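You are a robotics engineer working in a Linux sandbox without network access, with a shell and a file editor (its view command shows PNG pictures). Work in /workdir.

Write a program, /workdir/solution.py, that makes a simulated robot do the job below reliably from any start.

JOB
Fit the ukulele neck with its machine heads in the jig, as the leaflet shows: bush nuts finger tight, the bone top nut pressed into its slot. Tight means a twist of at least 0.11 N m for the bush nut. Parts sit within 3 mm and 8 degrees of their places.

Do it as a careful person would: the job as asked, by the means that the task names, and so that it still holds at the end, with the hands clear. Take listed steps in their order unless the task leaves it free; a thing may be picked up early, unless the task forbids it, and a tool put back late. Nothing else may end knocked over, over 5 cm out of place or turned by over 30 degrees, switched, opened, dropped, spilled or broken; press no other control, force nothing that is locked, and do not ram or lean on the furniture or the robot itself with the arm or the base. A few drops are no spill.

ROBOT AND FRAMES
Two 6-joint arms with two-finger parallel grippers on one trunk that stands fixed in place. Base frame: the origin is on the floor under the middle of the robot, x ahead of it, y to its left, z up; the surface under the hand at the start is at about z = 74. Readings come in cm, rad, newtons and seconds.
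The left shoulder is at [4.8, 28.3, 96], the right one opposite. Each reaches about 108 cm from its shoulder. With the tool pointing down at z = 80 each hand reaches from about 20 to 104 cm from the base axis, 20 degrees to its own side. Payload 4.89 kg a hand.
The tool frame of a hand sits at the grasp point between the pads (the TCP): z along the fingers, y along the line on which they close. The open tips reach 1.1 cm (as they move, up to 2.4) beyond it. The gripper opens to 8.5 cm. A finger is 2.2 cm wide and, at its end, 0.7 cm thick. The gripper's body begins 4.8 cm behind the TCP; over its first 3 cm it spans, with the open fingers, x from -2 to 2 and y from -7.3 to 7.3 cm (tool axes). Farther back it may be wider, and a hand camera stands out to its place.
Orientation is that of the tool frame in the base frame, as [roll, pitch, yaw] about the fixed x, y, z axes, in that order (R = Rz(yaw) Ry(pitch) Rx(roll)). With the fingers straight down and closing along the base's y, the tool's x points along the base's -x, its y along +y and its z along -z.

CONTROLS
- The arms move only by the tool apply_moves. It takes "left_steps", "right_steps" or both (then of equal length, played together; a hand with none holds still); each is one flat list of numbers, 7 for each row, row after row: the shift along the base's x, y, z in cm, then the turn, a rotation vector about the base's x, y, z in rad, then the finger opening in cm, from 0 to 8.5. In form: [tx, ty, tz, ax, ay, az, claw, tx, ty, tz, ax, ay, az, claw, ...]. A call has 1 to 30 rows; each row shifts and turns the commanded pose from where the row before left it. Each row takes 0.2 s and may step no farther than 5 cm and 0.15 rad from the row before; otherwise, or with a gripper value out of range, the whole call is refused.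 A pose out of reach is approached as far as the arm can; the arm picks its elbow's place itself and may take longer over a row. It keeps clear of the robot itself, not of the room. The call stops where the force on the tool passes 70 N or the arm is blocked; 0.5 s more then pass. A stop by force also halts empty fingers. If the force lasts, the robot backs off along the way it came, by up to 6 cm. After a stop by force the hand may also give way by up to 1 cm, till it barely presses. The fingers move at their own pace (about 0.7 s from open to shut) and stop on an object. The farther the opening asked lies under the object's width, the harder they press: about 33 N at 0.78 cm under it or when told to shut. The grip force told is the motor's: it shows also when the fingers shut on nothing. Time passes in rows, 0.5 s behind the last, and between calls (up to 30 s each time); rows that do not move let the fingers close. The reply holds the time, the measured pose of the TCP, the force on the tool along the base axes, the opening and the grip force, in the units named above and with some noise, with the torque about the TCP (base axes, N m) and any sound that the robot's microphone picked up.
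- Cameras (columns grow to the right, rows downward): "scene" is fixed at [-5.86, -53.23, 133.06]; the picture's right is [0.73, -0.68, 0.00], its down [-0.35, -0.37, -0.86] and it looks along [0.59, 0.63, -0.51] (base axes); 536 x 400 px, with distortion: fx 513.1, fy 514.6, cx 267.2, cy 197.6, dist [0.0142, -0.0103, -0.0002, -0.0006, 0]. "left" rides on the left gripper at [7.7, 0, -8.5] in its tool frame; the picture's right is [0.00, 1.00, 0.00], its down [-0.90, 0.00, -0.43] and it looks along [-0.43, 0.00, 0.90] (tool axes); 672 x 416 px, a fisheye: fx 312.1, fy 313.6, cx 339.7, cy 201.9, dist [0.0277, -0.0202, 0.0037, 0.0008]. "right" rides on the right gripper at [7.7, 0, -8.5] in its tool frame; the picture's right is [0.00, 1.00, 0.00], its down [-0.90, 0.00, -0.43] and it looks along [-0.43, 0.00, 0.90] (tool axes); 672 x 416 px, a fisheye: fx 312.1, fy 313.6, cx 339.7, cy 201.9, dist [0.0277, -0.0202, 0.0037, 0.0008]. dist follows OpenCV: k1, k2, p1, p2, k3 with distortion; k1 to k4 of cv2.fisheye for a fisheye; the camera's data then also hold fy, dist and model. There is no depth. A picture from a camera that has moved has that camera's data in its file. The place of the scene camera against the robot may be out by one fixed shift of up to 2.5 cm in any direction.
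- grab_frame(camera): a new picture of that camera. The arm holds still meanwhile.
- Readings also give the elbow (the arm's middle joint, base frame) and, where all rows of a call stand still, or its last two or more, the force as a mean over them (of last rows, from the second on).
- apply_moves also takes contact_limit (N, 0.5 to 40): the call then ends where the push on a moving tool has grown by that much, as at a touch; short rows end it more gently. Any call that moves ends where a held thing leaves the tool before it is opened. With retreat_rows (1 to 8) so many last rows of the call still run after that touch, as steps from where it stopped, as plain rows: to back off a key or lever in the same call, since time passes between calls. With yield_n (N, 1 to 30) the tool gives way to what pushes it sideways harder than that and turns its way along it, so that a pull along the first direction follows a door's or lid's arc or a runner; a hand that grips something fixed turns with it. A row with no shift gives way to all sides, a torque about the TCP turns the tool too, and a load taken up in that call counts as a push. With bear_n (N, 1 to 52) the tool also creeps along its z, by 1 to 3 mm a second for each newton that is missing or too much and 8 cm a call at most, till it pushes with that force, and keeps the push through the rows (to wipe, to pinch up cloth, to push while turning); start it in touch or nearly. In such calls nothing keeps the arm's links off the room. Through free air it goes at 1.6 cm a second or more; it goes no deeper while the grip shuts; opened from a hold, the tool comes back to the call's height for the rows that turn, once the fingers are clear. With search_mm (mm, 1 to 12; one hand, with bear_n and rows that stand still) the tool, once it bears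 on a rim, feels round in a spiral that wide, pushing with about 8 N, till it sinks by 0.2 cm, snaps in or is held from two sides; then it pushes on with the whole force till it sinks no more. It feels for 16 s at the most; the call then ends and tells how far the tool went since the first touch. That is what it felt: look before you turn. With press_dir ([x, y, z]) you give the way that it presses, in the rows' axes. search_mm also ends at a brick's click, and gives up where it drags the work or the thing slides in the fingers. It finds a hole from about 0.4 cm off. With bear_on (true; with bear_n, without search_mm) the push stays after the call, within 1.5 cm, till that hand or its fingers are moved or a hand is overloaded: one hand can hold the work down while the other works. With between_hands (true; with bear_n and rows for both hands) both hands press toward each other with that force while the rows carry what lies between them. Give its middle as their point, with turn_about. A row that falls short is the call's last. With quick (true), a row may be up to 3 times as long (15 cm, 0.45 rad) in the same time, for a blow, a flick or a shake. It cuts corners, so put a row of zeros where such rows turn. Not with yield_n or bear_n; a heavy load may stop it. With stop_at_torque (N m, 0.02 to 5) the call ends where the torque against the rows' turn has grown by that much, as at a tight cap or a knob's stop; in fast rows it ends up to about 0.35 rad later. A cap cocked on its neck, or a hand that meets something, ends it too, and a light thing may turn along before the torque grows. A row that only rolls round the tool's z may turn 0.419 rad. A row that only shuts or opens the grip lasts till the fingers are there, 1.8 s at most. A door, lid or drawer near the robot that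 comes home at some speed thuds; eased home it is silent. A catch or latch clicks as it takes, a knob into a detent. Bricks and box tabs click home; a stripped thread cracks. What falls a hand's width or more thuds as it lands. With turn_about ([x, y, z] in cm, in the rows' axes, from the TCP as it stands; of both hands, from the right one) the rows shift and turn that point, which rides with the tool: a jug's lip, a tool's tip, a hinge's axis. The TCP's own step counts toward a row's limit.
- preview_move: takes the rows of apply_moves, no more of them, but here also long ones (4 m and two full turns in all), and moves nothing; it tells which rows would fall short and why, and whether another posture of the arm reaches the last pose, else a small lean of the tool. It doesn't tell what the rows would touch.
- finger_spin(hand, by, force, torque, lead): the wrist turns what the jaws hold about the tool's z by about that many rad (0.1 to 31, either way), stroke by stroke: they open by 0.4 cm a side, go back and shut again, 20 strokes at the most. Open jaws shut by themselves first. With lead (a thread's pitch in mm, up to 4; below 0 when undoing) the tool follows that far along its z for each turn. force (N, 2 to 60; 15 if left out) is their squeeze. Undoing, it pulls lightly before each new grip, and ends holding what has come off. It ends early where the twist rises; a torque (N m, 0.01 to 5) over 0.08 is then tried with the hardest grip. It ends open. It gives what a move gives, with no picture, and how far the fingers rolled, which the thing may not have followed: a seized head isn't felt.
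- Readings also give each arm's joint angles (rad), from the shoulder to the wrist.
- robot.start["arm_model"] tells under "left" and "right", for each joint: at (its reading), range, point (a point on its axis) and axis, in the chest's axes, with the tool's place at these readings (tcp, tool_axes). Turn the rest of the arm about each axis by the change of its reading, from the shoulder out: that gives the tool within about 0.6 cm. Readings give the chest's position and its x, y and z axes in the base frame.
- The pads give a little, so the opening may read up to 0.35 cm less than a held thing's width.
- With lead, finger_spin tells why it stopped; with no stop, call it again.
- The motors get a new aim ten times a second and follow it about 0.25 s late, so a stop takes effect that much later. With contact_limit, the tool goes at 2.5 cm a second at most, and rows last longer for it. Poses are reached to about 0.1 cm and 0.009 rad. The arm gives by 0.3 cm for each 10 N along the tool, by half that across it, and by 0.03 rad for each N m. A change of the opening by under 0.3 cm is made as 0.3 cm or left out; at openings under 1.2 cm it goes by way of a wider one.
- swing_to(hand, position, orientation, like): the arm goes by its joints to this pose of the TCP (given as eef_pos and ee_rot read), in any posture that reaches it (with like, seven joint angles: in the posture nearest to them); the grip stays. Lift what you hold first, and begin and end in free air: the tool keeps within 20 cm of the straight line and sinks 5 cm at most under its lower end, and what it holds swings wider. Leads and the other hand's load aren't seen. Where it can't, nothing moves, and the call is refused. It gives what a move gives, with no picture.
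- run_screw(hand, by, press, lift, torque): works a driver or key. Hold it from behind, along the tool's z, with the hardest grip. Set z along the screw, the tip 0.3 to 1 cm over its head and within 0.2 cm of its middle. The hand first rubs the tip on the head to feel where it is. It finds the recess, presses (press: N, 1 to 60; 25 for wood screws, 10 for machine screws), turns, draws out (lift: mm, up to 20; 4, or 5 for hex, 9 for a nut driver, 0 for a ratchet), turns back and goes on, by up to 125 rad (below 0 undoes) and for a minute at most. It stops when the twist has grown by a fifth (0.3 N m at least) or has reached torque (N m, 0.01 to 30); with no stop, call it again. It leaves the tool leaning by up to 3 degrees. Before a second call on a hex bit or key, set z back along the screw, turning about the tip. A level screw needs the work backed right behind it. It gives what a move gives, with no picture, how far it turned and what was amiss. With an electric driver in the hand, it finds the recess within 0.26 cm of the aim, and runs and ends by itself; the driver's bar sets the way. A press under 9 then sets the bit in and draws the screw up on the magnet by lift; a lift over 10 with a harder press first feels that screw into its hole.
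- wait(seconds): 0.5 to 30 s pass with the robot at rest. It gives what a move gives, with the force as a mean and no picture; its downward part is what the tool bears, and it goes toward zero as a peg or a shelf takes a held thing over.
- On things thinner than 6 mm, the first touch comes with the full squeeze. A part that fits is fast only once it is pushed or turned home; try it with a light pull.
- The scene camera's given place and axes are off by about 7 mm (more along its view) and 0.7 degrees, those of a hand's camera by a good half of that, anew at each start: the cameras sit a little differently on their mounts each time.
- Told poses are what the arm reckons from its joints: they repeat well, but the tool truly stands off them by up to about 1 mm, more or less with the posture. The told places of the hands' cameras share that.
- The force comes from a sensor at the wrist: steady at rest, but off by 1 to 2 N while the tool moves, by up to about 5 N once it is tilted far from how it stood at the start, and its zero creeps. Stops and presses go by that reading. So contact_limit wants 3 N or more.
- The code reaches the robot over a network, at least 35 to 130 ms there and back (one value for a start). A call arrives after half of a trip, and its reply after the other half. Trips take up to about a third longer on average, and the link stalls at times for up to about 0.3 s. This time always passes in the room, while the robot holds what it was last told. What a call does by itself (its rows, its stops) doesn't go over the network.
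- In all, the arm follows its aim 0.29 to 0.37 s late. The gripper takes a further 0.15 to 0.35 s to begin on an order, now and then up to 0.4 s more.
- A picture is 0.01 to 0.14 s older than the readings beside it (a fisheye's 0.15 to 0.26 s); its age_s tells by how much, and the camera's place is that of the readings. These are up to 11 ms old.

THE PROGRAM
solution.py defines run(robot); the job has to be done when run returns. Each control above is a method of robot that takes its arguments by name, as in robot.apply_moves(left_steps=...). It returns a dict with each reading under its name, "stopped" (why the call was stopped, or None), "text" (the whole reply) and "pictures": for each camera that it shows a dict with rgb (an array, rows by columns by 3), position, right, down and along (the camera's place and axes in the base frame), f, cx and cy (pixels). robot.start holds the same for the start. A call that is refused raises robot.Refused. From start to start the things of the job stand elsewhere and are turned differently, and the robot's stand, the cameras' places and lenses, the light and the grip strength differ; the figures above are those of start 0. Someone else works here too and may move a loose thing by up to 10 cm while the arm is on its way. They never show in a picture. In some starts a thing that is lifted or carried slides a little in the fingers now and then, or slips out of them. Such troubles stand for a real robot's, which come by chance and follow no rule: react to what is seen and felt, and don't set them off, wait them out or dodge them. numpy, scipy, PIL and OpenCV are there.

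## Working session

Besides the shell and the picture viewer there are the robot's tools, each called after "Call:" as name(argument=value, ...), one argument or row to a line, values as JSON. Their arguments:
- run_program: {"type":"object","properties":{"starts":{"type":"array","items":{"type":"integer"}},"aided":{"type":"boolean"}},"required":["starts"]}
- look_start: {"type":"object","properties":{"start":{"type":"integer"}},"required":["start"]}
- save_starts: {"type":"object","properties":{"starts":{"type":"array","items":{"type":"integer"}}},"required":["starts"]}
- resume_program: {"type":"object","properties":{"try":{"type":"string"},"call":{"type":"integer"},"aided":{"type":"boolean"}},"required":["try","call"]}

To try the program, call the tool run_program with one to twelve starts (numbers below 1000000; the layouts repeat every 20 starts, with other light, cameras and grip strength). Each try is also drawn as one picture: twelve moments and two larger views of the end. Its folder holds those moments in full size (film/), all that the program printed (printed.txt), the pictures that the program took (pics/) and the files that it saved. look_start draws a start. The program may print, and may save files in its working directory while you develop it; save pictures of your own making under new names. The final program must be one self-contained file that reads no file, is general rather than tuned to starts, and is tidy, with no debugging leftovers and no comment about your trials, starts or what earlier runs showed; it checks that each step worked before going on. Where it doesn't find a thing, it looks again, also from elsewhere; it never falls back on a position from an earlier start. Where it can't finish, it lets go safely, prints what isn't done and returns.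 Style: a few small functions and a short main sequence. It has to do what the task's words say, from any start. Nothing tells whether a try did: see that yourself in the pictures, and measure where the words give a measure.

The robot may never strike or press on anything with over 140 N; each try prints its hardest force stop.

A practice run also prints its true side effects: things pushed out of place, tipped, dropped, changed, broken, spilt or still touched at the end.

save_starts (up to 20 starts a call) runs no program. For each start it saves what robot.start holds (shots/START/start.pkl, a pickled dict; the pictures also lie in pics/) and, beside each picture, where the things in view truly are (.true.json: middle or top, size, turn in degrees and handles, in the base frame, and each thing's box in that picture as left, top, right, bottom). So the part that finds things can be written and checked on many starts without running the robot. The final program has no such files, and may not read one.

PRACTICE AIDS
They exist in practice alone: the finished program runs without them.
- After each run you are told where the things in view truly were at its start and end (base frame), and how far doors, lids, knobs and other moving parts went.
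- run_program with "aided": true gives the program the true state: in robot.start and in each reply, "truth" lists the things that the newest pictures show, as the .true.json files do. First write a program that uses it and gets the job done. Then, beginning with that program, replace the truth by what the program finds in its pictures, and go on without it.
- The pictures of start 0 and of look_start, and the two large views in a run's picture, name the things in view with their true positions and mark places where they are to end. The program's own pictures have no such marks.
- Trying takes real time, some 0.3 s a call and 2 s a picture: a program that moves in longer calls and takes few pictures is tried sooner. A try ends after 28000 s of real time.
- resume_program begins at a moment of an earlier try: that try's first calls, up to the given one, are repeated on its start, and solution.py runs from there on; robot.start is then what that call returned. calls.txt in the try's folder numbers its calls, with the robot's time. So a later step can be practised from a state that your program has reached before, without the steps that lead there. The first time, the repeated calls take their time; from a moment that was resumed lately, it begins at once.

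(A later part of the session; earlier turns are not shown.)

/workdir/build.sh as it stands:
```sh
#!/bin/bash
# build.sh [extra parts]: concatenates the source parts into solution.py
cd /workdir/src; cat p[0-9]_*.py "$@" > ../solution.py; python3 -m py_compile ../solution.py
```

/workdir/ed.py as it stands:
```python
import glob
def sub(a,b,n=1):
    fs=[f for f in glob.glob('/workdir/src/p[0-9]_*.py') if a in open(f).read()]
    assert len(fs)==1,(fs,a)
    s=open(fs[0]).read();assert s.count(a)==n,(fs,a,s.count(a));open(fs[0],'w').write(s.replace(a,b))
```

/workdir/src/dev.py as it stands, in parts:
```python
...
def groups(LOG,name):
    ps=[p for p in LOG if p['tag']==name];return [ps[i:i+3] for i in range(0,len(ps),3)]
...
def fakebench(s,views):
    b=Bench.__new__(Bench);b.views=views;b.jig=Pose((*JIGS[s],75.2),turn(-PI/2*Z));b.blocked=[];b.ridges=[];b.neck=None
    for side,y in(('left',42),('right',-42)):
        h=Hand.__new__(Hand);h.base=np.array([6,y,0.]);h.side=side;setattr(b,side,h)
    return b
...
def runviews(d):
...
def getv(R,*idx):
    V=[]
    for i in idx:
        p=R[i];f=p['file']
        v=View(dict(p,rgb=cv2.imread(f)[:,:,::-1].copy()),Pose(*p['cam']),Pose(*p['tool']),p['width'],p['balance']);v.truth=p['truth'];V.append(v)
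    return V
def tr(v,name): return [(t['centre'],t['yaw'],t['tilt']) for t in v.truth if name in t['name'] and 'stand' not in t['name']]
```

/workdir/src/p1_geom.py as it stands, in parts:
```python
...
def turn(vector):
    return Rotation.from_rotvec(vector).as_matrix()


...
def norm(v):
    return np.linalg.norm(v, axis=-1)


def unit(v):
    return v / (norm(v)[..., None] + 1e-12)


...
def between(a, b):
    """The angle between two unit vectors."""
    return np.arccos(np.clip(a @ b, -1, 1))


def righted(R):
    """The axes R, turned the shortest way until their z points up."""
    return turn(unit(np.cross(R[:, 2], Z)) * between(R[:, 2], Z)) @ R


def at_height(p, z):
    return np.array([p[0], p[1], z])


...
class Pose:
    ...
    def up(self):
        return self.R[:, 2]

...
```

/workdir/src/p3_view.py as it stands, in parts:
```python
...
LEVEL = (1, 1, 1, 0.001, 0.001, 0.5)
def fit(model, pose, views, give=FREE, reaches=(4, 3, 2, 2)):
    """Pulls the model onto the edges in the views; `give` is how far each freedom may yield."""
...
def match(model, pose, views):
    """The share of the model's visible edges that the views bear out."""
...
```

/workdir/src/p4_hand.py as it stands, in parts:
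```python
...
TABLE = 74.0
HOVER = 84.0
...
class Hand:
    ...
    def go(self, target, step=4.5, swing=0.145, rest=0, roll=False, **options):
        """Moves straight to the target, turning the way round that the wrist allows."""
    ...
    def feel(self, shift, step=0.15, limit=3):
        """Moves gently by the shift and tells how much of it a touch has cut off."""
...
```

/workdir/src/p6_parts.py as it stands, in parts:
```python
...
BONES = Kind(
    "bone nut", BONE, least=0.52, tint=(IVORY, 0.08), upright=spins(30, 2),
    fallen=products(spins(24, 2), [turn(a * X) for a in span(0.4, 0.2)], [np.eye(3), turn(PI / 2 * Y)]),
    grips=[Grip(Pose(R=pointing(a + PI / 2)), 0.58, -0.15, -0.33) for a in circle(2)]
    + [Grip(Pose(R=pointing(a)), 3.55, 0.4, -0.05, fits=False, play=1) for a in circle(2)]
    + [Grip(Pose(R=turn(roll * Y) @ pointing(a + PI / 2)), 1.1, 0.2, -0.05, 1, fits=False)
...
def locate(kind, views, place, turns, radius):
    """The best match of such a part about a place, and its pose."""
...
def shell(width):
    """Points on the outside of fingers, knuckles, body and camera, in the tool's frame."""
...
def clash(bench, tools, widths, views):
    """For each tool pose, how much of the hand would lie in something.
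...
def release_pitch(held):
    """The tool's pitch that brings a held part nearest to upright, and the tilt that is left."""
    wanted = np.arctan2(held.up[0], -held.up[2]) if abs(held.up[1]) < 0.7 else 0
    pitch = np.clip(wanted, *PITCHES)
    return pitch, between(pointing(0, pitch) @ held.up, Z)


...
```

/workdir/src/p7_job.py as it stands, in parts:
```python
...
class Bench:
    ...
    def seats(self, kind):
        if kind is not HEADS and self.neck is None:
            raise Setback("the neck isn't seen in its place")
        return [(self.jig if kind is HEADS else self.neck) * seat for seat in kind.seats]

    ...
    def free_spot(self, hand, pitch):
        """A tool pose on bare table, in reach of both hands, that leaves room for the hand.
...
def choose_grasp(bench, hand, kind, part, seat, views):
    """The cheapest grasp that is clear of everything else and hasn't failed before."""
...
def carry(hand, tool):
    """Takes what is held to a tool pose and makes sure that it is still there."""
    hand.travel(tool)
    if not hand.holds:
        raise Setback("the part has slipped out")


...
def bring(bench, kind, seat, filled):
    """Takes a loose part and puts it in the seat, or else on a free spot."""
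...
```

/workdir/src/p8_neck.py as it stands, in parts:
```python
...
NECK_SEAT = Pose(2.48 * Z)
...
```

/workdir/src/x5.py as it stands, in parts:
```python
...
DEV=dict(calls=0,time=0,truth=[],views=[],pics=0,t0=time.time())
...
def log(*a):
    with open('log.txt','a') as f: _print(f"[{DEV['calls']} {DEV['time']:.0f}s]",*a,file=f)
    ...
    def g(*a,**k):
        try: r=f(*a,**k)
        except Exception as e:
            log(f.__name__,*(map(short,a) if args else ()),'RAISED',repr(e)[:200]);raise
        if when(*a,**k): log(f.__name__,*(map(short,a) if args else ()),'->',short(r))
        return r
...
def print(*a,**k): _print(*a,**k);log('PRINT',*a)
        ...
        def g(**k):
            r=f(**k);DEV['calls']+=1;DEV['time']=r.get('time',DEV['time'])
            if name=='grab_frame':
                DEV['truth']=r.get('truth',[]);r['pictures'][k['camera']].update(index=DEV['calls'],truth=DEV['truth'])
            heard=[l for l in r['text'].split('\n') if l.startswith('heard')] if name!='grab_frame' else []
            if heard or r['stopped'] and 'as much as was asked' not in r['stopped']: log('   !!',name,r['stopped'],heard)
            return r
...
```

View /workdir/runs/055_start252/film.png

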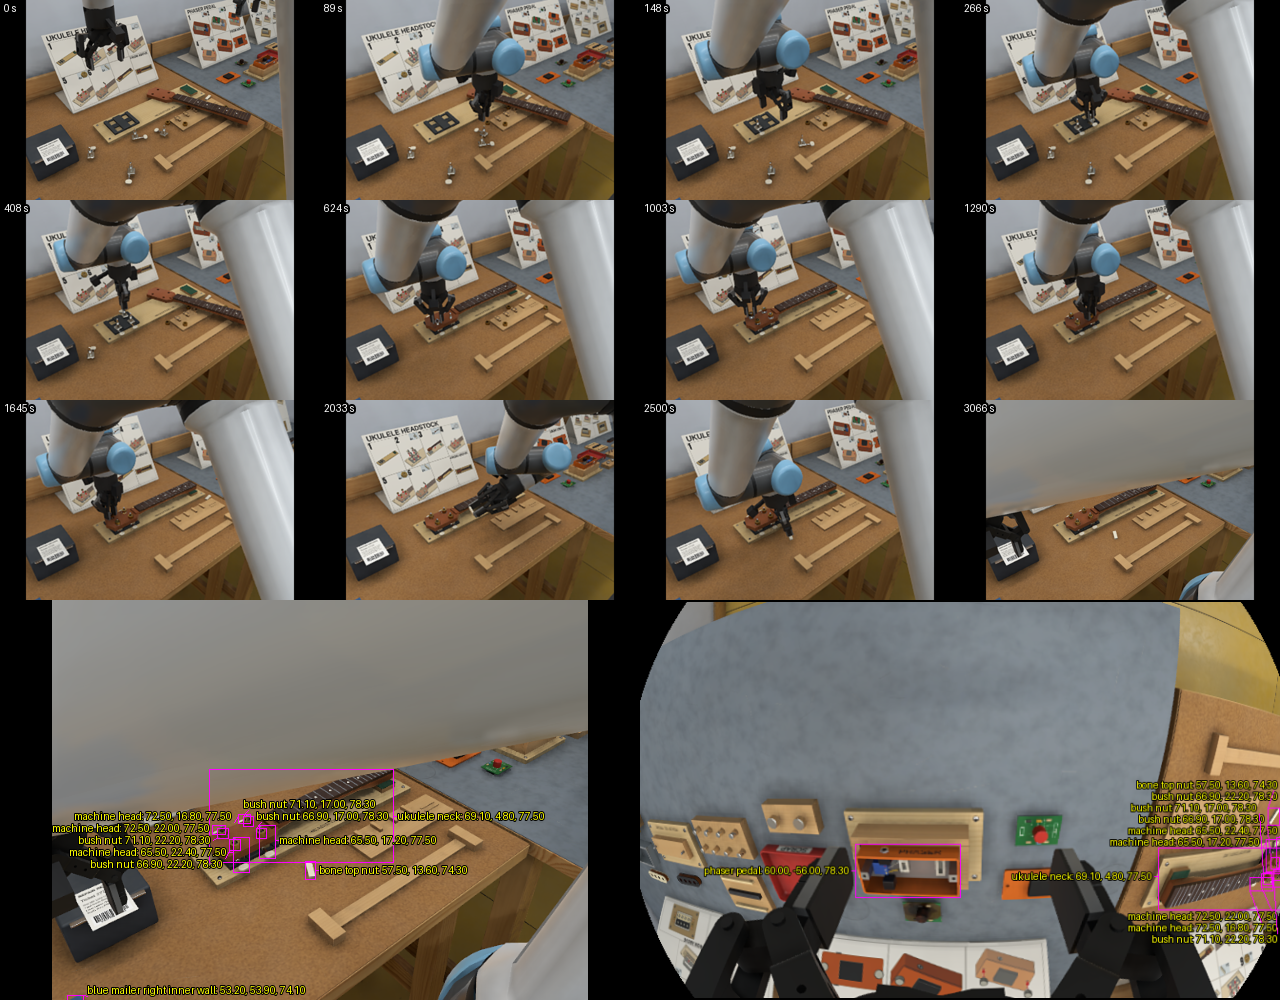

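```bash
cd /workdir; python3 - <<'EOF'
from ed import sub
sub('''def righted(R):
    """The axes R, turned the shortest way until their z points up."""
    return turn(unit(np.cross(R[:, 2], Z)) * between(R[:, 2], Z)) @ R
''','''def righting(direction):
    """The shortest turn that makes a direction point up."""
    return turn(unit(np.cross(direction, Z)) * between(direction, Z))
''')
sub('''    if pose.tilt < 0.3:
        level = fit(kind.model, Pose(pose.p, righted(pose.R)), views, LEVEL)
        if pose.tilt < 0.1 or match(kind.model, level, views) > quality - 0.1:
            pose = level
''','''    top = pose.R[:, 0] * np.sign(pose.R[2, 0]) if kind is BONES and pose.tilt > 1 else pose.up
    if between(top, Z) < 0.3:
        level = fit(kind.model, Pose(pose.p, righting(top) @ pose.R), views, LEVEL)
        if between(top, Z) < 0.1 or match(kind.model, level, views) > quality - 0.1:
            pose = level
''')
sub('''fall = 1.1 * abs(down[0])''','''fall = 1.35 * abs(down[0])''')
sub('''                        + 2 * min(tilt / kind.steady, 1.3) ** 2 + max(0, fall) + 2 * in_the_way
                        + level * abs(pitch - lean))
''','''                        + 2 * min(tilt / kind.steady, 1.3) ** 2 + min(max(0, fall) / kind.steady, 2.5)
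                        + 2 * in_the_way + level * abs(pitch - lean))
''')
sub('''        self.refuted = []                           # places''','''        self.cramped = []                           # spots where the hand met something as it put a part down
        self.refuted = []                           # places''')
sub('''        best = np.argsort(cost)[:120]
''','''        cost += sum(5 * np.exp(-(norm(spots - spot) / 5) ** 2) for spot in self.cramped)
        best = np.argsort(cost)[:120]
''')
sub('''        clashes = clash(self, [tool + 2.4 * Z for tool in tools], [3] * len(tools), self.views)
''','''        raised = [tool + (1.4 * abs(np.sin(pitch)) * Z - 2.4 * tool.up) for tool in tools]
        clashes = clash(self, raised, [hand.width + 1] * len(tools), self.views)
''')
sub('''    tool = bench.free_spot(hand, release_pitch(hand.held)[0])
    tool = Pose(tool.p - tool.R @ hand.held.p, tool.R)
    lowest = min(tool(shell(hand.width))[:, 2].min(), (tool * hand.held)(kind.model[:, :3])[:, 2].min())
    tool += (TABLE - lowest) * Z
    carry(hand, Pose(at_height(tool.p, HOVER + 1.5), tool.R))
    hand.go(tool + 2.5 * Z, 1.5, rest=1)
    hand.feel(-4 * Z, 0.2)
''','''    for _ in range(3):
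        spot = bench.free_spot(hand, release_pitch(hand.held)[0])
        tool = spot + -spot.R @ hand.held.p
        lowest = min(tool(shell(hand.width))[:, 2].min(), (tool * hand.held)(kind.model[:, :3])[:, 2].min())
        tool += (TABLE - lowest) * Z
        carry(hand, Pose(at_height(tool.p, HOVER + 1.5), tool.R))
        hand.go(tool + 2.5 * Z, 1.5, rest=1)
        if hand.feel(-4 * Z, 0.2) < 1.95:
            break
        bench.cramped.append(spot.p)
''')
EOF
sed -i 's/b.blocked=\[\];/b.blocked=[];b.cramped=[];/; s/h.side=side;setattr/h.side=side;h.width=3.55;setattr/' src/dev.py
cat > src/t16.py <<'EOF'
from dev import *
R=runviews('055_start252');idx=sorted(R)
import re
L=open('/workdir/runs/055_start252/log.txt').read()
sv=[int(x) for x in re.findall(r'\[(\d+) \d+s\] survey',L)];print(sv)
S=getv(R,*[i for i in idx if i<=sv[-1]][-12:])
b=fakebench(12,S);b.neck=b.jig*NECK_SEAT;b.ridges=[np.array([58.3,y,75.7]) for y in(2.5,-1.7,-5.9,-10.1)]
seat=b.neck*BONES.seats[0]
for m in list(re.finditer(r'locate bone nut \[#(\d+),#(\d+),#(\d+)\] array\(\[([^\]]*)\]',L))[:8]:
    V=getv(R,*map(int,m.groups()[:3]));p=np.array([float(x) for x in m[4].split(',')])
    q,P=locate(BONES,V,p,BONES.upright+BONES.fallen,2.6)
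    tool,held,grip,fits=choose_grasp(b,b.left,BONES,P,seat,V)
    print(round(q,2),P,tr(V[0],'bone'),held,grip.width,np.round(release_pitch(held),2))
for pitch in(1.22,0):
  b.cramped=[]
  for k in range(3): s=b.free_spot(b.left,pitch);print(s);b.cramped.append(s.p)
EOF
cd src; python3 t16.py
```

```text
[27, 108, 349]
0.73 <[ 61.64 -17.72  74.29] yaw 13.7 tilt 90.0> [] <[-0.8   0.    2.33] yaw -0.0 tilt 96.9> 3.55 [1.22 0.23]
0.7 <[57.38 13.46 74.26] yaw 30.3 tilt 90.0> [] <[-0.8   0.    2.33] yaw -180.0 tilt 96.9> 3.55 [1.22 0.23]
0.71 <[57.59 13.61 74.27] yaw -160.1 tilt 90.0> [] <[-0.8   0.    2.33] yaw -180.0 tilt 96.9> 3.55 [1.22 0.23]
0.69 <[56.99 13.7  74.24] yaw 76.7 tilt 90.0> [] <[-0.8   0.    2.33] yaw -180.0 tilt 96.9> 3.55 [1.22 0.23]
0.7 <[57.57 13.78 74.21] yaw -3.8 tilt 90.0> [] <[-0.8   0.    2.33] yaw -180.0 tilt 96.9> 3.55 [1.22 0.23]
0.72 <[57.79 13.96 74.27] yaw 146.2 tilt 90.0> [] <[-0.8  -0.    2.33] yaw -0.0 tilt 96.9> 3.55 [1.22 0.23]
0.74 <[58.16 14.37 74.23] yaw -162.1 tilt 90.0> [] <[-0.8  -0.    2.33] yaw -0.0 tilt 96.9> 3.55 [1.22 0.23]
0.71 <[57.51 13.49 74.23] yaw 37.1 tilt 90.0> [] <[-0.8  -0.    2.33] yaw 180.0 tilt 96.9> 3.55 [1.22 0.23]
<[58.  14.5 74. ] yaw 62.1 tilt 110.1>
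<[58.  26.5 74. ] yaw 73.4 tilt 110.1>
<[53.5 37.  74. ] yaw 84.0 tilt 110.1>
<[58.  14.5 74. ] yaw 62.1 tilt 180.0>
<[58. 28. 74.] yaw 74.9 tilt 180.0>
<[47.5 26.5 74. ] yaw 69.5 tilt 180.0>
```

```bash
cd /workdir; cat > src/x14.py <<'EOF'

# ---- dev: stand the bone up and lay it down again and again
_choose=choose_grasp;_rp=release_pitch;_grips=BONES.grips
def choose_grasp(bench,hand,kind,part,seat,views):
    DEV['topple']=False
    log('BONE',part,'truth',tr('bone'))
    up=part.tilt<.5 and hand is bench.left
    BONES.grips=[g for g in _grips if g.width>3] if up else _grips
    r=_choose(bench,hand,kind,part,seat,views);DEV['topple']=up
    return (*r[:3],False)
def release_pitch(held): return (1.0,0) if DEV.get('topple') else _rp(held)
def practise(bench):
    DEV['n']=DEV.get('n',0)+1
    bring(bench,BONES,bench.jig*NECK_SEAT*BONES.seats[0],[])
    return DEV['n']>=9
STEPS=(('practise',practise,11),)
EOF
./build.sh x5.py x14.py
```

```text
(no output)
```

Call:
run_program(
  starts=[252,257,197,234,220,259],
  aided=true,
)

```text
start 252: the program ran to its end; ended at 471 s after 228 calls; force stops 0; side effects: none; picture: runs/056_start252/film.png
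truly, at the start (base frame, cm): ukulele neck middle [59.9, -7.2, 76.8], turned -160.0 degrees; machine head middle [63.3, 33.9, 76.3], turned -117.0 degrees; bush washer middle [58.3, 2.5, 75.7], turned -90.0 degrees; machine head middle [59.6, 18.5, 76.3], turned 157.0 degrees; bush washer middle [58.3, -1.7, 75.7], turned -90.0 degrees; machine head middle [48.4, 29.6, 76.3], turned 52.0 degrees; bush washer middle [58.3, -5.9, 75.7], turned -90.0 degrees; machine head middle [57.0, 11.6, 76.3], turned -71.0 degrees; bush washer middle [58.3, -10.1, 75.7], turned -90.0 degrees; bush nut middle [54.5, 2.5, 75.2], turned -90.0 degrees; bush nut middle [59.6, 6.3, 74.4], turned 7.0 degrees; bush nut middle [61.7, -6.3, 74.4], turned 63.0 degrees; bush nut middle [52.1, -17.1, 74.8], turned 45.0 degrees; bone top nut middle [61.7, -17.7, 74.3], turned 18.0 degrees; address label middle [63.8, 44.0, 81.5], turned -90.0 degrees; label feeder middle [68.1, 44.0, 77.7], turned -90.0 degrees
truly, at the end (base frame, cm): ukulele neck middle [59.9, -7.2, 76.8], turned -160.0 degrees; machine head middle [63.3, 33.9, 76.3], turned -117.0 degrees; bush washer middle [58.3, 2.5, 75.7], turned -90.0 degrees; machine head middle [59.6, 18.5, 76.3], turned 157.0 degrees; bush washer middle [58.3, -1.7, 75.7], turned -90.0 degrees; machine head middle [48.5, 28.0, 76.3], turned 58.0 degrees; bush washer middle [58.3, -5.9, 75.7], turned -90.0 degrees; machine head middle [57.0, 11.6, 76.3], turned -71.0 degrees; bush washer middle [58.3, -10.1, 75.7], turned -90.0 degrees; bush nut middle [54.5, 2.5, 75.2], turned -90.0 degrees; bush nut middle [59.6, 6.3, 74.4], turned 7.0 degrees; bush nut middle [61.7, -6.3, 74.4], turned 63.0 degrees; bush nut middle [52.1, -17.1, 74.8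], turned 45.0 degrees; bone top nut middle [54.9, 36.8, 74.5], turned 84.0 degrees; phaser pedal middle [60.0, -56.0, 78.3], turned -90.0 degrees; blue mailer right inner wall middle [53.2, 53.9, 74.1], turned to -0.0 degrees (shut 90.0, open 0.0)
truly, parts that move: blue mailer right inner wall turns from 90 (shut) to 0 (open) degrees: -0 at the start, -0 to -0 on the way, -0 at the end
Done: practise

start 257: the program ran to its end; ended at 474 s after 232 calls; force stops 0; side effects: none; picture: runs/056_start257/film.png
truly, at the start (base frame, cm): ukulele neck middle [54.3, -4.9, 76.8], turned 170.0 degrees; machine head middle [48.7, 12.8, 76.3], turned -105.0 degrees; bush washer middle [53.3, -2.5, 75.8], turned -90.0 degrees; machine head middle [41.9, 30.1, 76.3], turned -72.0 degrees; bush washer middle [53.3, -6.7, 75.7], turned -90.0 degrees; machine head middle [50.5, 18.8, 76.3], turned 55.0 degrees; bush washer middle [53.3, -10.9, 75.7], turned -90.0 degrees; machine head middle [51.6, 7.1, 76.3], turned -84.0 degrees; bush washer middle [53.3, -15.1, 75.7], turned -90.0 degrees; bush nut middle [56.7, -21.4, 74.4], turned 45.0 degrees; bush nut middle [57.2, -0.5, 74.4], turned 135.0 degrees; bush nut middle [57.4, -14.6, 74.4], turned -116.0 degrees; bush nut middle [41.0, -22.1, 74.4], turned 24.0 degrees; bone top nut middle [50.7, -24.6, 74.3], turned 117.0 degrees; address label middle [58.8, 39.0, 81.5], turned -90.0 degrees; label feeder middle [63.1, 39.0, 77.7], turned -90.0 degrees
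truly, at the end (base frame, cm): ukulele neck middle [54.3, -4.9, 76.8], turned 170.0 degrees; machine head middle [48.7, 12.6, 76.3], turned -106.0 degrees; bush washer middle [53.3, -2.5, 75.8], turned -90.0 degrees; machine head middle [41.9, 30.1, 76.3], turned -72.0 degrees; bush washer middle [53.3, -6.7, 75.7], turned -90.0 degrees; machine head middle [50.5, 18.8, 76.3], turned 55.0 degrees; bush washer middle [53.3, -10.9, 75.7], turned -90.0 degrees; machine head middle [51.6, 7.1, 76.3], turned -84.0 degrees; bush washer middle [53.3, -15.1, 75.7], turned -90.0 degrees; bush nut middle [56.7, -21.4, 74.4], turned 45.0 degrees; bush nut middle [57.2, -0.5, 74.4], turned 135.0 degrees; bush nut middle [57.4, -14.6, 74.4], turned -116.0 degrees; bush nut middle [41.0, -22.1, 74.4], turned 24.0 degrees; bone top nut middle [42.9, 21.9, 74.3], turned 62.0 degrees; blue mailer right inner wall middle [48.2, 48.9, 74.1], turned to -0.0 degrees (shut 90.0, open 0.0); blue mailer right wall top middle [48.2, 52.0, 74.1], turned to -0.0 degrees (shut 90.0, open 0.0)
truly, parts that move: blue mailer right inner wall turns from 90 (shut) to 0 (open) degrees: -0 at the start, -0 to -0 on the way, -0 at the end; blue mailer right wall top turns from 90 (shut) to 0 (open) degrees: -0 at the start, -0 to -0 on the way, -0 at the end
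Done: practise

start 197: the program ran to its end; ended at 793 s after 380 calls; force stops 0; side effects: none; picture: runs/056_start197/film.png
truly, at the start (base frame, cm): ukulele neck middle [54.3, -4.9, 76.8], turned 170.0 degrees; machine head middle [48.7, 12.8, 76.3], turned -105.0 degrees; bush washer middle [53.3, -2.5, 75.8], turned -90.0 degrees; machine head middle [41.9, 30.1, 76.3], turned -72.0 degrees; bush washer middle [53.3, -6.7, 75.7], turned -90.0 degrees; machine head middle [50.5, 18.8, 76.3], turned 55.0 degrees; bush washer middle [53.3, -10.9, 75.7], turned -90.0 degrees; machine head middle [51.6, 7.1, 76.3], turned -84.0 degrees; bush washer middle [53.3, -15.1, 75.7], turned -90.0 degrees; bush nut middle [56.7, -21.4, 74.4], turned 45.0 degrees; bush nut middle [57.2, -0.5, 74.4], turned 135.0 degrees; bush nut middle [57.4, -14.6, 74.4], turned -116.0 degrees; bush nut middle [41.0, -22.1, 74.4], turned 24.0 degrees; bone top nut middle [50.7, -24.6, 74.3], turned 117.0 degrees; back plate middle [62.0, -43.0, 74.8], turned -90.0 degrees; address label middle [58.8, 39.0, 81.5], turned -90.0 degrees
truly, at the end (base frame, cm): ukulele neck middle [54.3, -4.9, 76.8], turned 170.0 degrees; machine head middle [48.7, 12.5, 76.3], turned -106.0 degrees; bush washer middle [53.3, -2.5, 75.8], turned -90.0 degrees; machine head middle [41.9, 30.1, 76.3], turned -71.0 degrees; bush washer middle [53.3, -6.7, 75.7], turned -90.0 degrees; machine head middle [50.5, 18.8, 76.3], turned 55.0 degrees; bush washer middle [53.3, -10.9, 75.7], turned -90.0 degrees; machine head middle [51.6, 7.1, 76.3], turned -84.0 degrees; bush washer middle [53.3, -15.1, 75.7], turned -90.0 degrees; bush nut middle [56.7, -21.4, 74.4], turned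 45.0 degrees; bush nut middle [57.2, -0.5, 74.4], turned 135.0 degrees; bush nut middle [57.4, -14.6, 74.4], turned -116.0 degrees; bush nut middle [41.0, -22.1, 74.4], turned 24.0 degrees; bone top nut middle [42.9, 23.2, 75.8], turned -27.0 degrees; blue mailer right inner wall middle [48.2, 48.9, 74.1], turned to -0.0 degrees (shut 90.0, open 0.0); blue mailer right wall top middle [48.2, 52.0, 74.1], turned to -0.0 degrees (shut 90.0, open 0.0)
truly, parts that move: blue mailer right inner wall turns from 90 (shut) to 0 (open) degrees: -0 at the start, -0 to -0 on the way, -0 at the end; blue mailer right wall top turns from 90 (shut) to 0 (open) degrees: -0 at the start, -0 to -0 on the way, -0 at the end; blue mailer right outer wall turns from 90 (shut) to 0 (open) degrees: -0 at the start, -0 to -0 on the way, -0 at the end; blue mailer right lid wing turns from 90 (shut) to 0 (open) degrees: 0 at the start, 0 to 0 on the way, 0 at the end; blue mailer right front ear turns from 90 (shut) to 0 (open) degrees: -0 at the start, -0 to -0 on the way, -0 at the end
Trying again: stopped in row 30 (left hand): the held thing left the tool; the commanded pose is now the measured one
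Trying again: a bone nut isn't where it was last seen
Trying again: no loose bone nut is found
Trying again: no loose bone nut is found
Trying again: no loose bone nut is found
Trying again: no loose bone nut is found
Not done: practise

start 234: the program ran to its end; ended at 772 s after 372 calls; force stops 0; side effects: uke bone on the floor; picture: runs/056_start234/film.png
truly, at the start (base frame, cm): ukulele neck middle [55.0, -20.4, 76.5], turned -92.0 degrees; machine head middle [63.8, 21.7, 76.3], turned -53.0 degrees; bush washer middle [63.3, -2.5, 75.7], turned -90.0 degrees; machine head middle [61.2, 12.2, 76.3], turned -176.0 degrees; bush washer middle [63.3, -6.7, 75.7], turned -90.0 degrees; machine head middle [51.0, 30.3, 76.3], turned 47.0 degrees; bush washer middle [63.3, -10.9, 75.7], turned -90.0 degrees; machine head middle [62.9, 4.0, 76.3], turned -179.0 degrees; bush washer middle [63.3, -15.1, 75.7], turned -90.0 degrees; bush nut middle [45.3, 3.3, 74.4], turned -91.0 degrees; bush nut middle [45.0, -5.6, 74.4], turned 143.0 degrees; bush nut middle [67.4, 5.8, 74.4], turned -59.0 degrees; bush nut middle [56.4, -24.4, 74.5], turned -73.0 degrees; bone top nut middle [65.7, -24.1, 75.0], turned -150.0 degrees; new board middle [62.5, -45.0, 75.2], turned -90.0 degrees; back plate middle [72.0, -43.0, 74.8], turned -90.0 degrees
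truly, at the end (base frame, cm): ukulele neck middle [55.1, -20.4, 76.5], turned -92.0 degrees; machine head middle [63.8, 21.7, 76.3], turned -53.0 degrees; bush washer middle [63.3, -2.5, 75.7], turned -90.0 degrees; machine head middle [61.2, 12.2, 76.3], turned -176.0 degrees; bush washer middle [63.3, -6.7, 75.7], turned -90.0 degrees; machine head middle [50.9, 30.1, 76.3], turned 56.0 degrees; bush washer middle [63.3, -10.9, 75.7], turned -90.0 degrees; machine head middle [62.9, 4.0, 76.3], turned -179.0 degrees; bush washer middle [63.3, -15.1, 75.7], turned -90.0 degrees; bush nut middle [45.3, 3.3, 74.4], turned -91.0 degrees; bush nut middle [45.0, -5.6, 74.4], turned 143.0 degrees; bush nut middle [67.4, 5.8, 74.4], turned -59.0 degrees; bone top nut middle [16.4, 57.4, 0.3], turned 59.0 degrees; new board middle [62.5, -45.0, 75.2], turned -90.0 degrees; phaser pedal middle [65.0, -61.0, 78.3], turned -90.0 degrees; back plate middle [72.0, -43.0, 74.8], turned -90.0 degrees
truly, parts that move: blue mailer right front ear turns from 90 (shut) to 0 (open) degrees: -0 at the start, -0 to -0 on the way, -0 at the end; blue mailer right inner wall turns from 90 (shut) to 0 (open) degrees: -0 at the start, -0 to -0 on the way, -0 at the end; blue mailer right wall top turns from 90 (shut) to 0 (open) degrees: -0 at the start, -0 to -0 on the way, -0 at the end
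Trying again: stopped in row 17 (left hand): the held thing left the tool; the commanded pose is now the measured one
Trying again: stopped in row 20 (left hand): the held thing left the tool; the commanded pose is now the measured one
Trying again: no loose bone nut is found
Trying again: no loose bone nut is found
Trying again: no loose bone nut is found
Not done: practise

start 220: the program ran to its end; ended at 597 s after 280 calls; force stops 0; side effects: none; picture: runs/056_start220/film.png
truly, at the start (base frame, cm): ukulele neck middle [41.0, -5.2, 76.7], turned -90.0 degrees; machine head middle [60.1, 23.0, 76.3], turned 54.0 degrees; bush washer middle [53.3, -7.5, 75.7], turned -90.0 degrees; machine head middle [52.2, 16.6, 76.3], turned -58.0 degrees; bush washer middle [53.3, -11.7, 75.7], turned -90.0 degrees; machine head middle [50.1, 26.0, 76.3], turned 55.0 degrees; bush washer middle [53.3, -15.9, 75.7], turned -90.0 degrees; machine head middle [49.7, 0.7, 76.3], turned -60.0 degrees; bush washer middle [53.3, -20.1, 75.7], turned -90.0 degrees; bush nut middle [34.4, -1.8, 74.4], turned -151.0 degrees; bush nut middle [35.4, 2.8, 74.4], turned -4.0 degrees; bush nut middle [48.7, 11.0, 74.4], turned -80.0 degrees; bush nut middle [52.0, -4.2, 74.9], turned -76.0 degrees; bone top nut middle [57.0, -30.0, 74.5], turned -153.0 degrees; address label middle [58.8, 34.0, 81.5], turned -90.0 degrees; label feeder middle [63.1, 34.0, 77.7], turned -90.0 degrees
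truly, at the end (base frame, cm): ukulele neck middle [41.1, -7.0, 76.7], turned -90.0 degrees; machine head middle [60.1, 23.0, 76.3], turned 54.0 degrees; bush washer middle [53.3, -7.5, 75.7], turned -90.0 degrees; machine head middle [52.2, 16.6, 76.3], turned -58.0 degrees; bush washer middle [53.3, -11.7, 75.7], turned -90.0 degrees; machine head middle [50.1, 26.0, 76.3], turned 55.0 degrees; bush washer middle [53.3, -15.9, 75.7], turned -90.0 degrees; machine head middle [49.7, 0.7, 76.3], turned -60.0 degrees; bush washer middle [53.3, -20.1, 75.7], turned -90.0 degrees; bush nut middle [34.4, -1.8, 74.4], turned -151.0 degrees; bush nut middle [35.4, 2.8, 74.4], turned -4.0 degrees; bush nut middle [48.7, 11.0, 74.4], turned -80.0 degrees; bush nut middle [52.0, -4.2, 74.9], turned -76.0 degrees; bone top nut middle [53.2, 6.5, 74.3], turned -141.0 degrees; new board middle [52.5, -50.0, 75.2], turned -90.0 degrees; blue mailer right outer wall middle [48.2, 50.2, 74.1], turned to -0.0 degrees (shut 90.0, open 0.0)
truly, parts that move: blue mailer right outer wall turns from 90 (shut) to 0 (open) degrees: -0 at the start, -0 to -0 on the way, -0 at the end; blue mailer right wall top turns from 90 (shut) to 0 (open) degrees: -0 at the start, -0 to -0 on the way, -0 at the end; blue mailer right inner wall turns from 90 (shut) to 0 (open) degrees: -0 at the start, -0 to -0 on the way, -0 at the end
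Trying again: stopped in row 10 (right hand): the held thing left the tool; the commanded pose is now the measured one
Trying again: stopped in row 19 (left hand): the held thing left the tool; the commanded pose is now the measured one
Done: practise

start 259: the program ran to its end; ended at 881 s after 442 calls; force stops 0; side effects: none; picture: runs/056_start259/film.png
truly, at the start (base frame, cm): ukulele neck middle [46.5, -1.3, 76.7], turned -91.0 degrees; machine head middle [49.9, 27.7, 76.3], turned -2.0 degrees; bush washer middle [58.3, -7.5, 75.7], turned -90.0 degrees; machine head middle [61.9, 23.2, 76.3], turned 21.0 degrees; bush washer middle [58.3, -11.7, 75.7], turned -90.0 degrees; machine head middle [54.7, 19.1, 76.3], turned 11.0 degrees; bush washer middle [58.3, -15.9, 75.7], turned -90.0 degrees; machine head middle [54.9, 5.4, 76.3], turned -26.0 degrees; bush washer middle [58.3, -20.1, 75.7], turned -90.0 degrees; bush nut middle [38.2, 5.1, 74.4], turned -118.0 degrees; bush nut middle [62.4, -4.0, 74.4], turned 79.0 degrees; bush nut middle [60.1, 0.3, 74.4], turned -131.0 degrees; bush nut middle [59.2, -26.7, 75.2], turned -155.0 degrees; bone top nut middle [53.8, -8.0, 75.3], turned 117.0 degrees; address label middle [63.8, 34.0, 81.5], turned -90.0 degrees; fittings board middle [56.5, -16.5, 74.8], turned -90.0 degrees
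truly, at the end (base frame, cm): ukulele neck middle [46.5, -1.6, 76.7], turned -91.0 degrees; machine head middle [49.9, 27.7, 76.3], turned -2.0 degrees; bush washer middle [58.3, -7.5, 75.7], turned -90.0 degrees; machine head middle [61.9, 23.2, 76.3], turned 21.0 degrees; bush washer middle [58.3, -11.7, 75.7], turned -90.0 degrees; machine head middle [54.7, 19.1, 76.3], turned 11.0 degrees; bush washer middle [58.3, -15.9, 75.7], turned -90.0 degrees; machine head middle [54.9, 5.4, 76.3], turned -26.0 degrees; bush washer middle [58.3, -20.1, 75.7], turned -90.0 degrees; bush nut middle [38.2, 5.1, 74.4], turned -118.0 degrees; bush nut middle [62.4, -4.0, 74.4], turned 79.0 degrees; bush nut middle [60.1, 0.3, 74.4], turned -131.0 degrees; bush nut middle [59.2, -26.7, 75.2], turned -155.0 degrees; bone top nut middle [43.1, 42.5, 75.8], turned -178.0 degrees; blue mailer right front ear middle [45.3, 51.3, 74.1], turned to -0.0 degrees (shut 90.0, open 0.0); blue mailer right outer wall middle [53.2, 50.2, 74.1], turned to -0.0 degrees (shut 90.0, open 0.0)
truly, parts that move: blue mailer right front ear turns from 90 (shut) to 0 (open) degrees: -0 at the start, -0 to -0 on the way, -0 at the end; blue mailer right outer wall turns from 90 (shut) to 0 (open) degrees: -0 at the start, -0 to -0 on the way, -0 at the end; blue mailer right inner wall turns from 90 (shut) to 0 (open) degrees: -0 at the start, -0 to -0 on the way, -0 at the end; blue mailer right wall top turns from 90 (shut) to 0 (open) degrees: -0 at the start, -0 to -0 on the way, -0 at the end
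Trying again: a bone nut isn't where it was last seen
Trying again: no loose bone nut is found
Trying again: no loose bone nut is found
Trying again: no loose bone nut is found
Trying again: no loose bone nut is found
Trying again: no loose bone nut is found
Not done: practise
```

```bash
cd /workdir; for d in runs/056_*; do echo == $d; grep -E "BONE|choose_grasp|free_spot|-4\.|PRINT|take -> False" $d/log.txt | sed -E 's/array\(|\)//g; s/ +/ /g; s/\[[0-9]+ [0-9]+s\] //; s/choose_grasp -> \[<[^>]*>,/  held /; s/feel [a-z]+ \[.*\] 0.20/ feel/; s/free_spot/ spot/; s/BONE <[^>]* t/BONE t/' | tr '\n' ' ' | sed 's/BONE/\nBONE/g' | cut -c1-250; echo; done
```

```text
== runs/056_start197

BONE t90.0> truth [50.7, -24.6, 74.3]y117t90   held <[-0.6 0. 2.1] y-180.0 t90.0>,grip3.55,False]  spot left 1.22 -> <[52. 26.5 74. ] y71.4 t110.1>  feel -> 3.86  spot left 1.22 -> <[43. 22. 74.] y61.6 t110.1>  feel -> 1.42 
BONE t0.0> truth [42.9, 21.7, 74.5]y-119t0   held <[0. 0. 1.91] y-180.0 t180.0>,grip3.55,False]  spot left 1.00 -> <[43. 22. 74.] y61.6 t122.7>  feel -> 1.17 
BONE t90.0> truth [42.6, 21.2, 74.3]y60t90   held <[-0.8 0. 2.33] y-180.0 t96.9>,grip3.55,False]  spot left 1.22 -> <[43. 22. 74.] y61.6 t110.1>  feel -> 1.44 
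BONE t0.0> truth [43.0, 21.9, 74.5]y-118t0   held <[ 0. -0. 1.91] y180.0 t180.0>,grip3.55,False]  spot left 1.00 -> <[43. 22. 74.] y61.6 t122.7>  feel -> 1.16 
BONE t90.0> truth [43.1, 22.1, 74.3]y60t90   held <[-0.8 0. 2.33] y-180.0 t96.9>,grip3.55,False]  spot left 1.22 -> <[43. 22. 74.] y61.6 t110.1> PRINT Trying again: stopped in row 30 (left hand: the held thing left the tool; the commanded pose is now
BONE t180.0> truth [48.4, 32.3, 74.5]y-74t180   held <[0. 0. 2.57] y90.0 t6.9>,grip0.58,False] feel left [-0.04, -0.01, -4.32] 0.50 -> 0.05  spot left 1.22 -> <[43. 23.5 74. ] y63.4 t110.1>  feel -> 1.57 PRINT Trying again: a bone nut isn't where it 

== runs/056_start220

BONE t0.0> truth [57.0, -30.0, 74.5]y-153t0   held <[ 0.8 -0. 2.57] y-90.0 t180.0>,grip0.58,False] feel right [-0.03, 0.03, -4.57] 0.50 -> -0.06  spot right -0.00 -> <[44.5 22. 74. ] y-31.0 t180.0>  feel RAISED Setback('stopped in row 10 (right hand:
BONE t0.0> truth [44.5, 22.0, 74.5]y-122t0   held <[ 0. -0. 1.91] y-180.0 t180.0>,grip3.55,False]  spot left 1.00 -> <[53.5 7. 74. ] y53.6 t122.7>  feel -> 1.12 
BONE t90.0> truth [53.1, 6.6, 74.3]y51t90   held <[-0.8 0. 2.33] y180.0 t96.9>,grip3.55,False]  spot left 1.22 -> <[43. 31. 74.] y73.4 t110.1>  feel -> 1.37 
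BONE t0.0> truth [43.0, 30.9, 74.5]y-106t0   held <[-0. -0. 1.91] y180.0 t180.0>,grip3.55,False] feel left [-0.02, -0.11, -4.99] 0.50 -> -0.02  spot left 1.00 -> <[53.5 7. 74. ] y53.6 t122.7>  feel -> 1.08 
BONE t90.0> truth [53.1, 6.4, 74.3]y76t90   held <[-0.8 -0. 2.33] y-180.0 t96.9>,grip3.55,False]  spot left 1.22 -> <[43. 31. 74.] y73.4 t110.1> PRINT Trying again: stopped in row 19 (left hand: the held thing left the tool; the commanded pose is now
BONE t90.0> truth [37.5, 25.4, 74.3]y-4t90   held <[-0.8 0. 2.33] y-0.0 t96.9>,grip3.55,False] feel left [ 0.28, 0.08, -4.97] 0.50 -> 0.04  spot left 1.22 -> <[43. 31. 74.] y73.4 t110.1>  feel -> 1.37 
BONE t0.0> truth [43.0, 30.9, 74.5]y72t0   held <[0. 0. 1.91] y-180.0 t180.0>,grip3.55,False]  spot left 1.00 -> <[53.5 7. 74. ] y53.6 t122.7>  feel -> 1.09 
BONE t90.0> truth [53.2, 6.7, 74.3]y-119t90   held <[-0.8 -0. 2.33] y180.0 t96.9>,grip3.55,False]  spot left 1.22 -> <[43. 31. 74.] y73.4 t110.1>  feel -> 1.46 
BONE t0.0> truth [43.0, 31.0, 74.5]y73t0   held <[0. 0. 1.91] y-180.0 t180.0>,grip3.55,False]  spot left 1.00 -> <[53.5 7. 74. ] y53.6 t122.7>  feel -> 1.02 PRINT Done: practise 

== runs/056_start234

BONE t15.9> truth [65.7, -24.1, 75.0]y-150t16   held <[0.2 0. 2.57] y-90.0 t164.2>,grip0.58,False]  spot right 0.28 -> <[56.5 7. 74. ] y-45.9 t164.2>  feel -> 1.53 
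BONE t0.0> truth [56.5, 7.1, 74.6]y-135t0   held <[-0. 0. 1.91] y-180.0 t180.0>,grip3.55,False]  spot left 1.00 -> <[62.5 29.5 74. ] y77.5 t122.7>  feel -> 1.57 
BONE t90.0> truth [62.0, 27.3, 74.3]y76t90   held <[-0.8 -0. 2.33] y-0.0 t96.9>,grip3.55,False]  spot left 1.22 -> <[62.5 29.5 74. ] y77.5 t110.1>  feel -> 3.49  spot left 1.22 -> <[55. 22. 74.] y67.8 t110.1>  feel -> 1.96  spot left 1.22 -> <[59.5 4
BONE t0.0> truth [59.5, 39.8, 74.5]y88t0   held <[0.2 0. 1.91] y-180.0 t180.0>,grip3.55,False]  spot left 1.00 -> <[59.5 40. 74. ] y87.9 t122.7>  feel -> 1.16 
BONE t180.0> truth [59.4, 38.9, 74.5]y87t180   held <[0. 0. 2.57] y-90.0 t0.0>,grip0.58,False] feel left [ 0.1 , -0. , -4.54] 0.50 -> -0.00  spot left 1.22 -> <[59.5 40. 74. ] y87.9 t110.1>  feel -> 1.41 
BONE t180.0> truth [59.6, 41.6, 74.5]y-2t180   held <[ 0.2 -0. 2.57] y90.0 t6.9>,grip0.58,False] feel left [ 0.02, 0.06, -4.4 ] 0.50 -> 0.01  spot left 1.22 -> <[59.5 40. 74. ] y87.9 t110.1> PRINT Trying again: stopped in row 17 (left hand: the held 
BONE t90.0> truth [54.1, 32.3, 74.3]y-6t90   held <[1. 0. 2.1] y-0.0 t90.0>,grip3.55,False]  spot left -0.30 -> <[49. 38.5 74. ] y85.3 t162.8>  feel -> 1.47 
BONE t90.0> truth [49.0, 38.3, 74.3]y-95t90   held <[-0.8 0. 2.33] y-180.0 t96.9>,grip3.55,False]  spot left 1.22 -> <[58. 40. 74.] y87.8 t110.1> PRINT Trying again: stopped in row 20 (left hand: the held thing left the tool; the commanded pose is no

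== runs/056_start252

BONE t90.0> truth [61.7, -17.7, 74.3]y18t90   held <[-0.8 -0. 2.33] y-0.0 t96.9>,grip3.55,False]  spot left 1.22 -> <[58. 26.5 74. ] y73.4 t110.1>  feel -> 3.87  spot left 1.22 -> <[55. 37. 74.] y84.2 t110.1>  feel -> 1.69 
BONE t0.0> truth [55.0, 36.8, 74.5]y84t0   held <[-0. 0. 1.91] y180.0 t180.0>,grip3.55,False]  spot left 1.00 -> <[55. 37. 74.] y84.2 t122.7>  feel -> 1.16 
BONE t90.0> truth [55.0, 36.7, 74.3]y-72t90   held <[-0.8 0. 2.33] y180.0 t96.9>,grip3.55,False]  spot left 1.22 -> <[55. 37. 74.] y84.2 t110.1>  feel -> 1.60 
BONE t0.0> truth [54.9, 36.8, 74.5]y84t0   held <[0. 0. 1.91] y180.0 t180.0>,grip3.55,False]  spot left 1.00 -> <[55. 37. 74.] y84.2 t122.7>  feel -> 1.23 
BONE t90.0> truth [55.0, 36.6, 74.3]y-96t90   held <[-0.8 0. 2.33] y-180.0 t96.9>,grip3.55,False]  spot left 1.22 -> <[55. 37. 74.] y84.2 t110.1>  feel -> 1.57 
BONE t0.0> truth [55.0, 36.8, 74.5]y84t0   held <[-0. 0. 1.91] y-180.0 t180.0>,grip3.55,False]  spot left 1.00 -> <[55. 37. 74.] y84.2 t122.7>  feel -> 1.19 
BONE t90.0> truth [55.0, 36.7, 74.3]y-97t90   held <[-0.8 0. 2.33] y180.0 t96.9>,grip3.55,False]  spot left 1.22 -> <[55. 37. 74.] y84.2 t110.1>  feel -> 1.39 
BONE t0.0> truth [55.0, 36.8, 74.5]y84t0   held <[-0. 0. 1.91] y180.0 t180.0>,grip3.55,False]  spot left 1.00 -> <[55. 37. 74.] y84.2 t122.7>  feel -> 1.23 
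BONE t90.0> truth [55.0, 36.7, 74.3]y-102t90   held <[-0.8 0. 2.33] y180.0 t96.9>,grip3.55,False]  spot left 1.22 -> <[55. 37. 74.] y84.2 t110.1>  feel -> 1.42 PRINT Done: practise 

== runs/056_start257

BONE t90.0> truth [50.7, -24.6, 74.3]y117t90   held <[-0.8 0. 2.1] y0.0 t90.0>,grip3.55,False]  spot left 1.22 -> <[52. 26.5 74. ] y71.4 t110.1>  feel -> 3.90  spot left 1.22 -> <[43. 22. 74.] y61.6 t110.1>  feel -> 1.53 
BONE t90.0> truth [43.2, 22.3, 74.3]y-118t90   held <[-0.8 -0. 2.33] y-0.0 t96.9>,grip3.55,False]  spot left 1.22 -> <[43. 22. 74.] y61.6 t110.1>  feel -> 1.50 
BONE t0.0> truth [43.0, 21.9, 74.5]y-118t0   held <[ 0. -0. 1.91] y180.0 t180.0>,grip3.55,False]  spot left 1.00 -> <[43. 22. 74.] y61.6 t122.7>  feel -> 1.20 
BONE t90.0> truth [43.1, 22.1, 74.3]y62t90   held <[-0.8 0. 2.33] y-180.0 t96.9>,grip3.55,False]  spot left 1.22 -> <[43. 22. 74.] y61.6 t110.1>  feel -> 1.57 
BONE t0.0> truth [43.0, 22.0, 74.5]y-118t0   held <[0. 0. 1.91] y180.0 t180.0>,grip3.55,False]  spot left 1.00 -> <[43. 22. 74.] y61.6 t122.7>  feel -> 1.21 
BONE t90.0> truth [43.1, 22.2, 74.3]y60t90   held <[-0.8 0. 2.33] y-180.0 t96.9>,grip3.55,False]  spot left 1.22 -> <[43. 22. 74.] y61.6 t110.1>  feel -> 1.44 
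BONE t0.0> truth [43.0, 21.8, 74.5]y-119t0   held <[0. 0. 1.91] y180.0 t180.0>,grip3.55,False]  spot left 1.00 -> <[43. 22. 74.] y61.6 t122.7>  feel -> 1.17 
BONE t90.0> truth [42.9, 21.8, 74.3]y61t90   held <[-0.8 0. 2.33] y-180.0 t96.9>,grip3.55,False]  spot left 1.22 -> <[43. 22. 74.] y61.6 t110.1>  feel -> 1.50 
BONE t0.0> truth [42.9, 21.8, 74.5]y-118t0   held <[ 0. -0. 1.91] y180.0 t180.0>,grip3.55,False]  spot left 1.00 -> <[43. 22. 74.] y61.6 t122.7>  feel -> 1.17 PRINT Done: practise 

== runs/056_start259

BONE t0.0> truth [53.8, -8.0, 75.3]y117t0   held <[0. 0. 1.91] y-180.0 t180.0>,grip3.55,False] feel left [ 0.05, -0.02, -4.27] 0.50 -> 0.03 take -> False 
BONE t0.0> truth [53.8, -8.0, 75.3]y117t0   held <[0.8 0. 1.91] y-180.0 t180.0>,grip3.55,False] feel left [-0.01, -0.03, -4.28] 0.50 -> -0.02  spot left 1.00 -> <[47.5 35.5 74. ] y81.1 t122.7>  feel -> 1.09 
BONE t90.0> truth [47.1, 33.2, 74.3]y-83t90   held <[-0.8 0. 2.33] y-0.0 t96.9>,grip3.55,False]  spot left 1.22 -> <[47.5 35.5 74. ] y81.1 t110.1>  feel -> 2.26  spot left 1.22 -> <[59.5 11.5 74. ] y60.3 t110.1>  feel -> 3.31  spot left 1.22 -> <[43.
BONE t0.0> truth [42.9, 26.3, 74.5]y-111t0   held <[ 0.2 -0. 1.91] y-180.0 t180.0>,grip3.55,False]  spot left 1.00 -> <[43. 43. 74.] y91.5 t122.7>  feel -> 1.20 
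BONE t180.0> truth [43.0, 42.2, 74.5]y-89t180   held <[0. 0. 2.57] y-90.0 t6.9>,grip0.58,False] feel left [ 0.01, -0.01, -4.35] 0.50 -> 0.02  spot left 1.22 -> <[43. 43. 74.] y91.5 t110.1>  feel -> 1.48 PRINT Trying again: a bone nut isn't where it w
```

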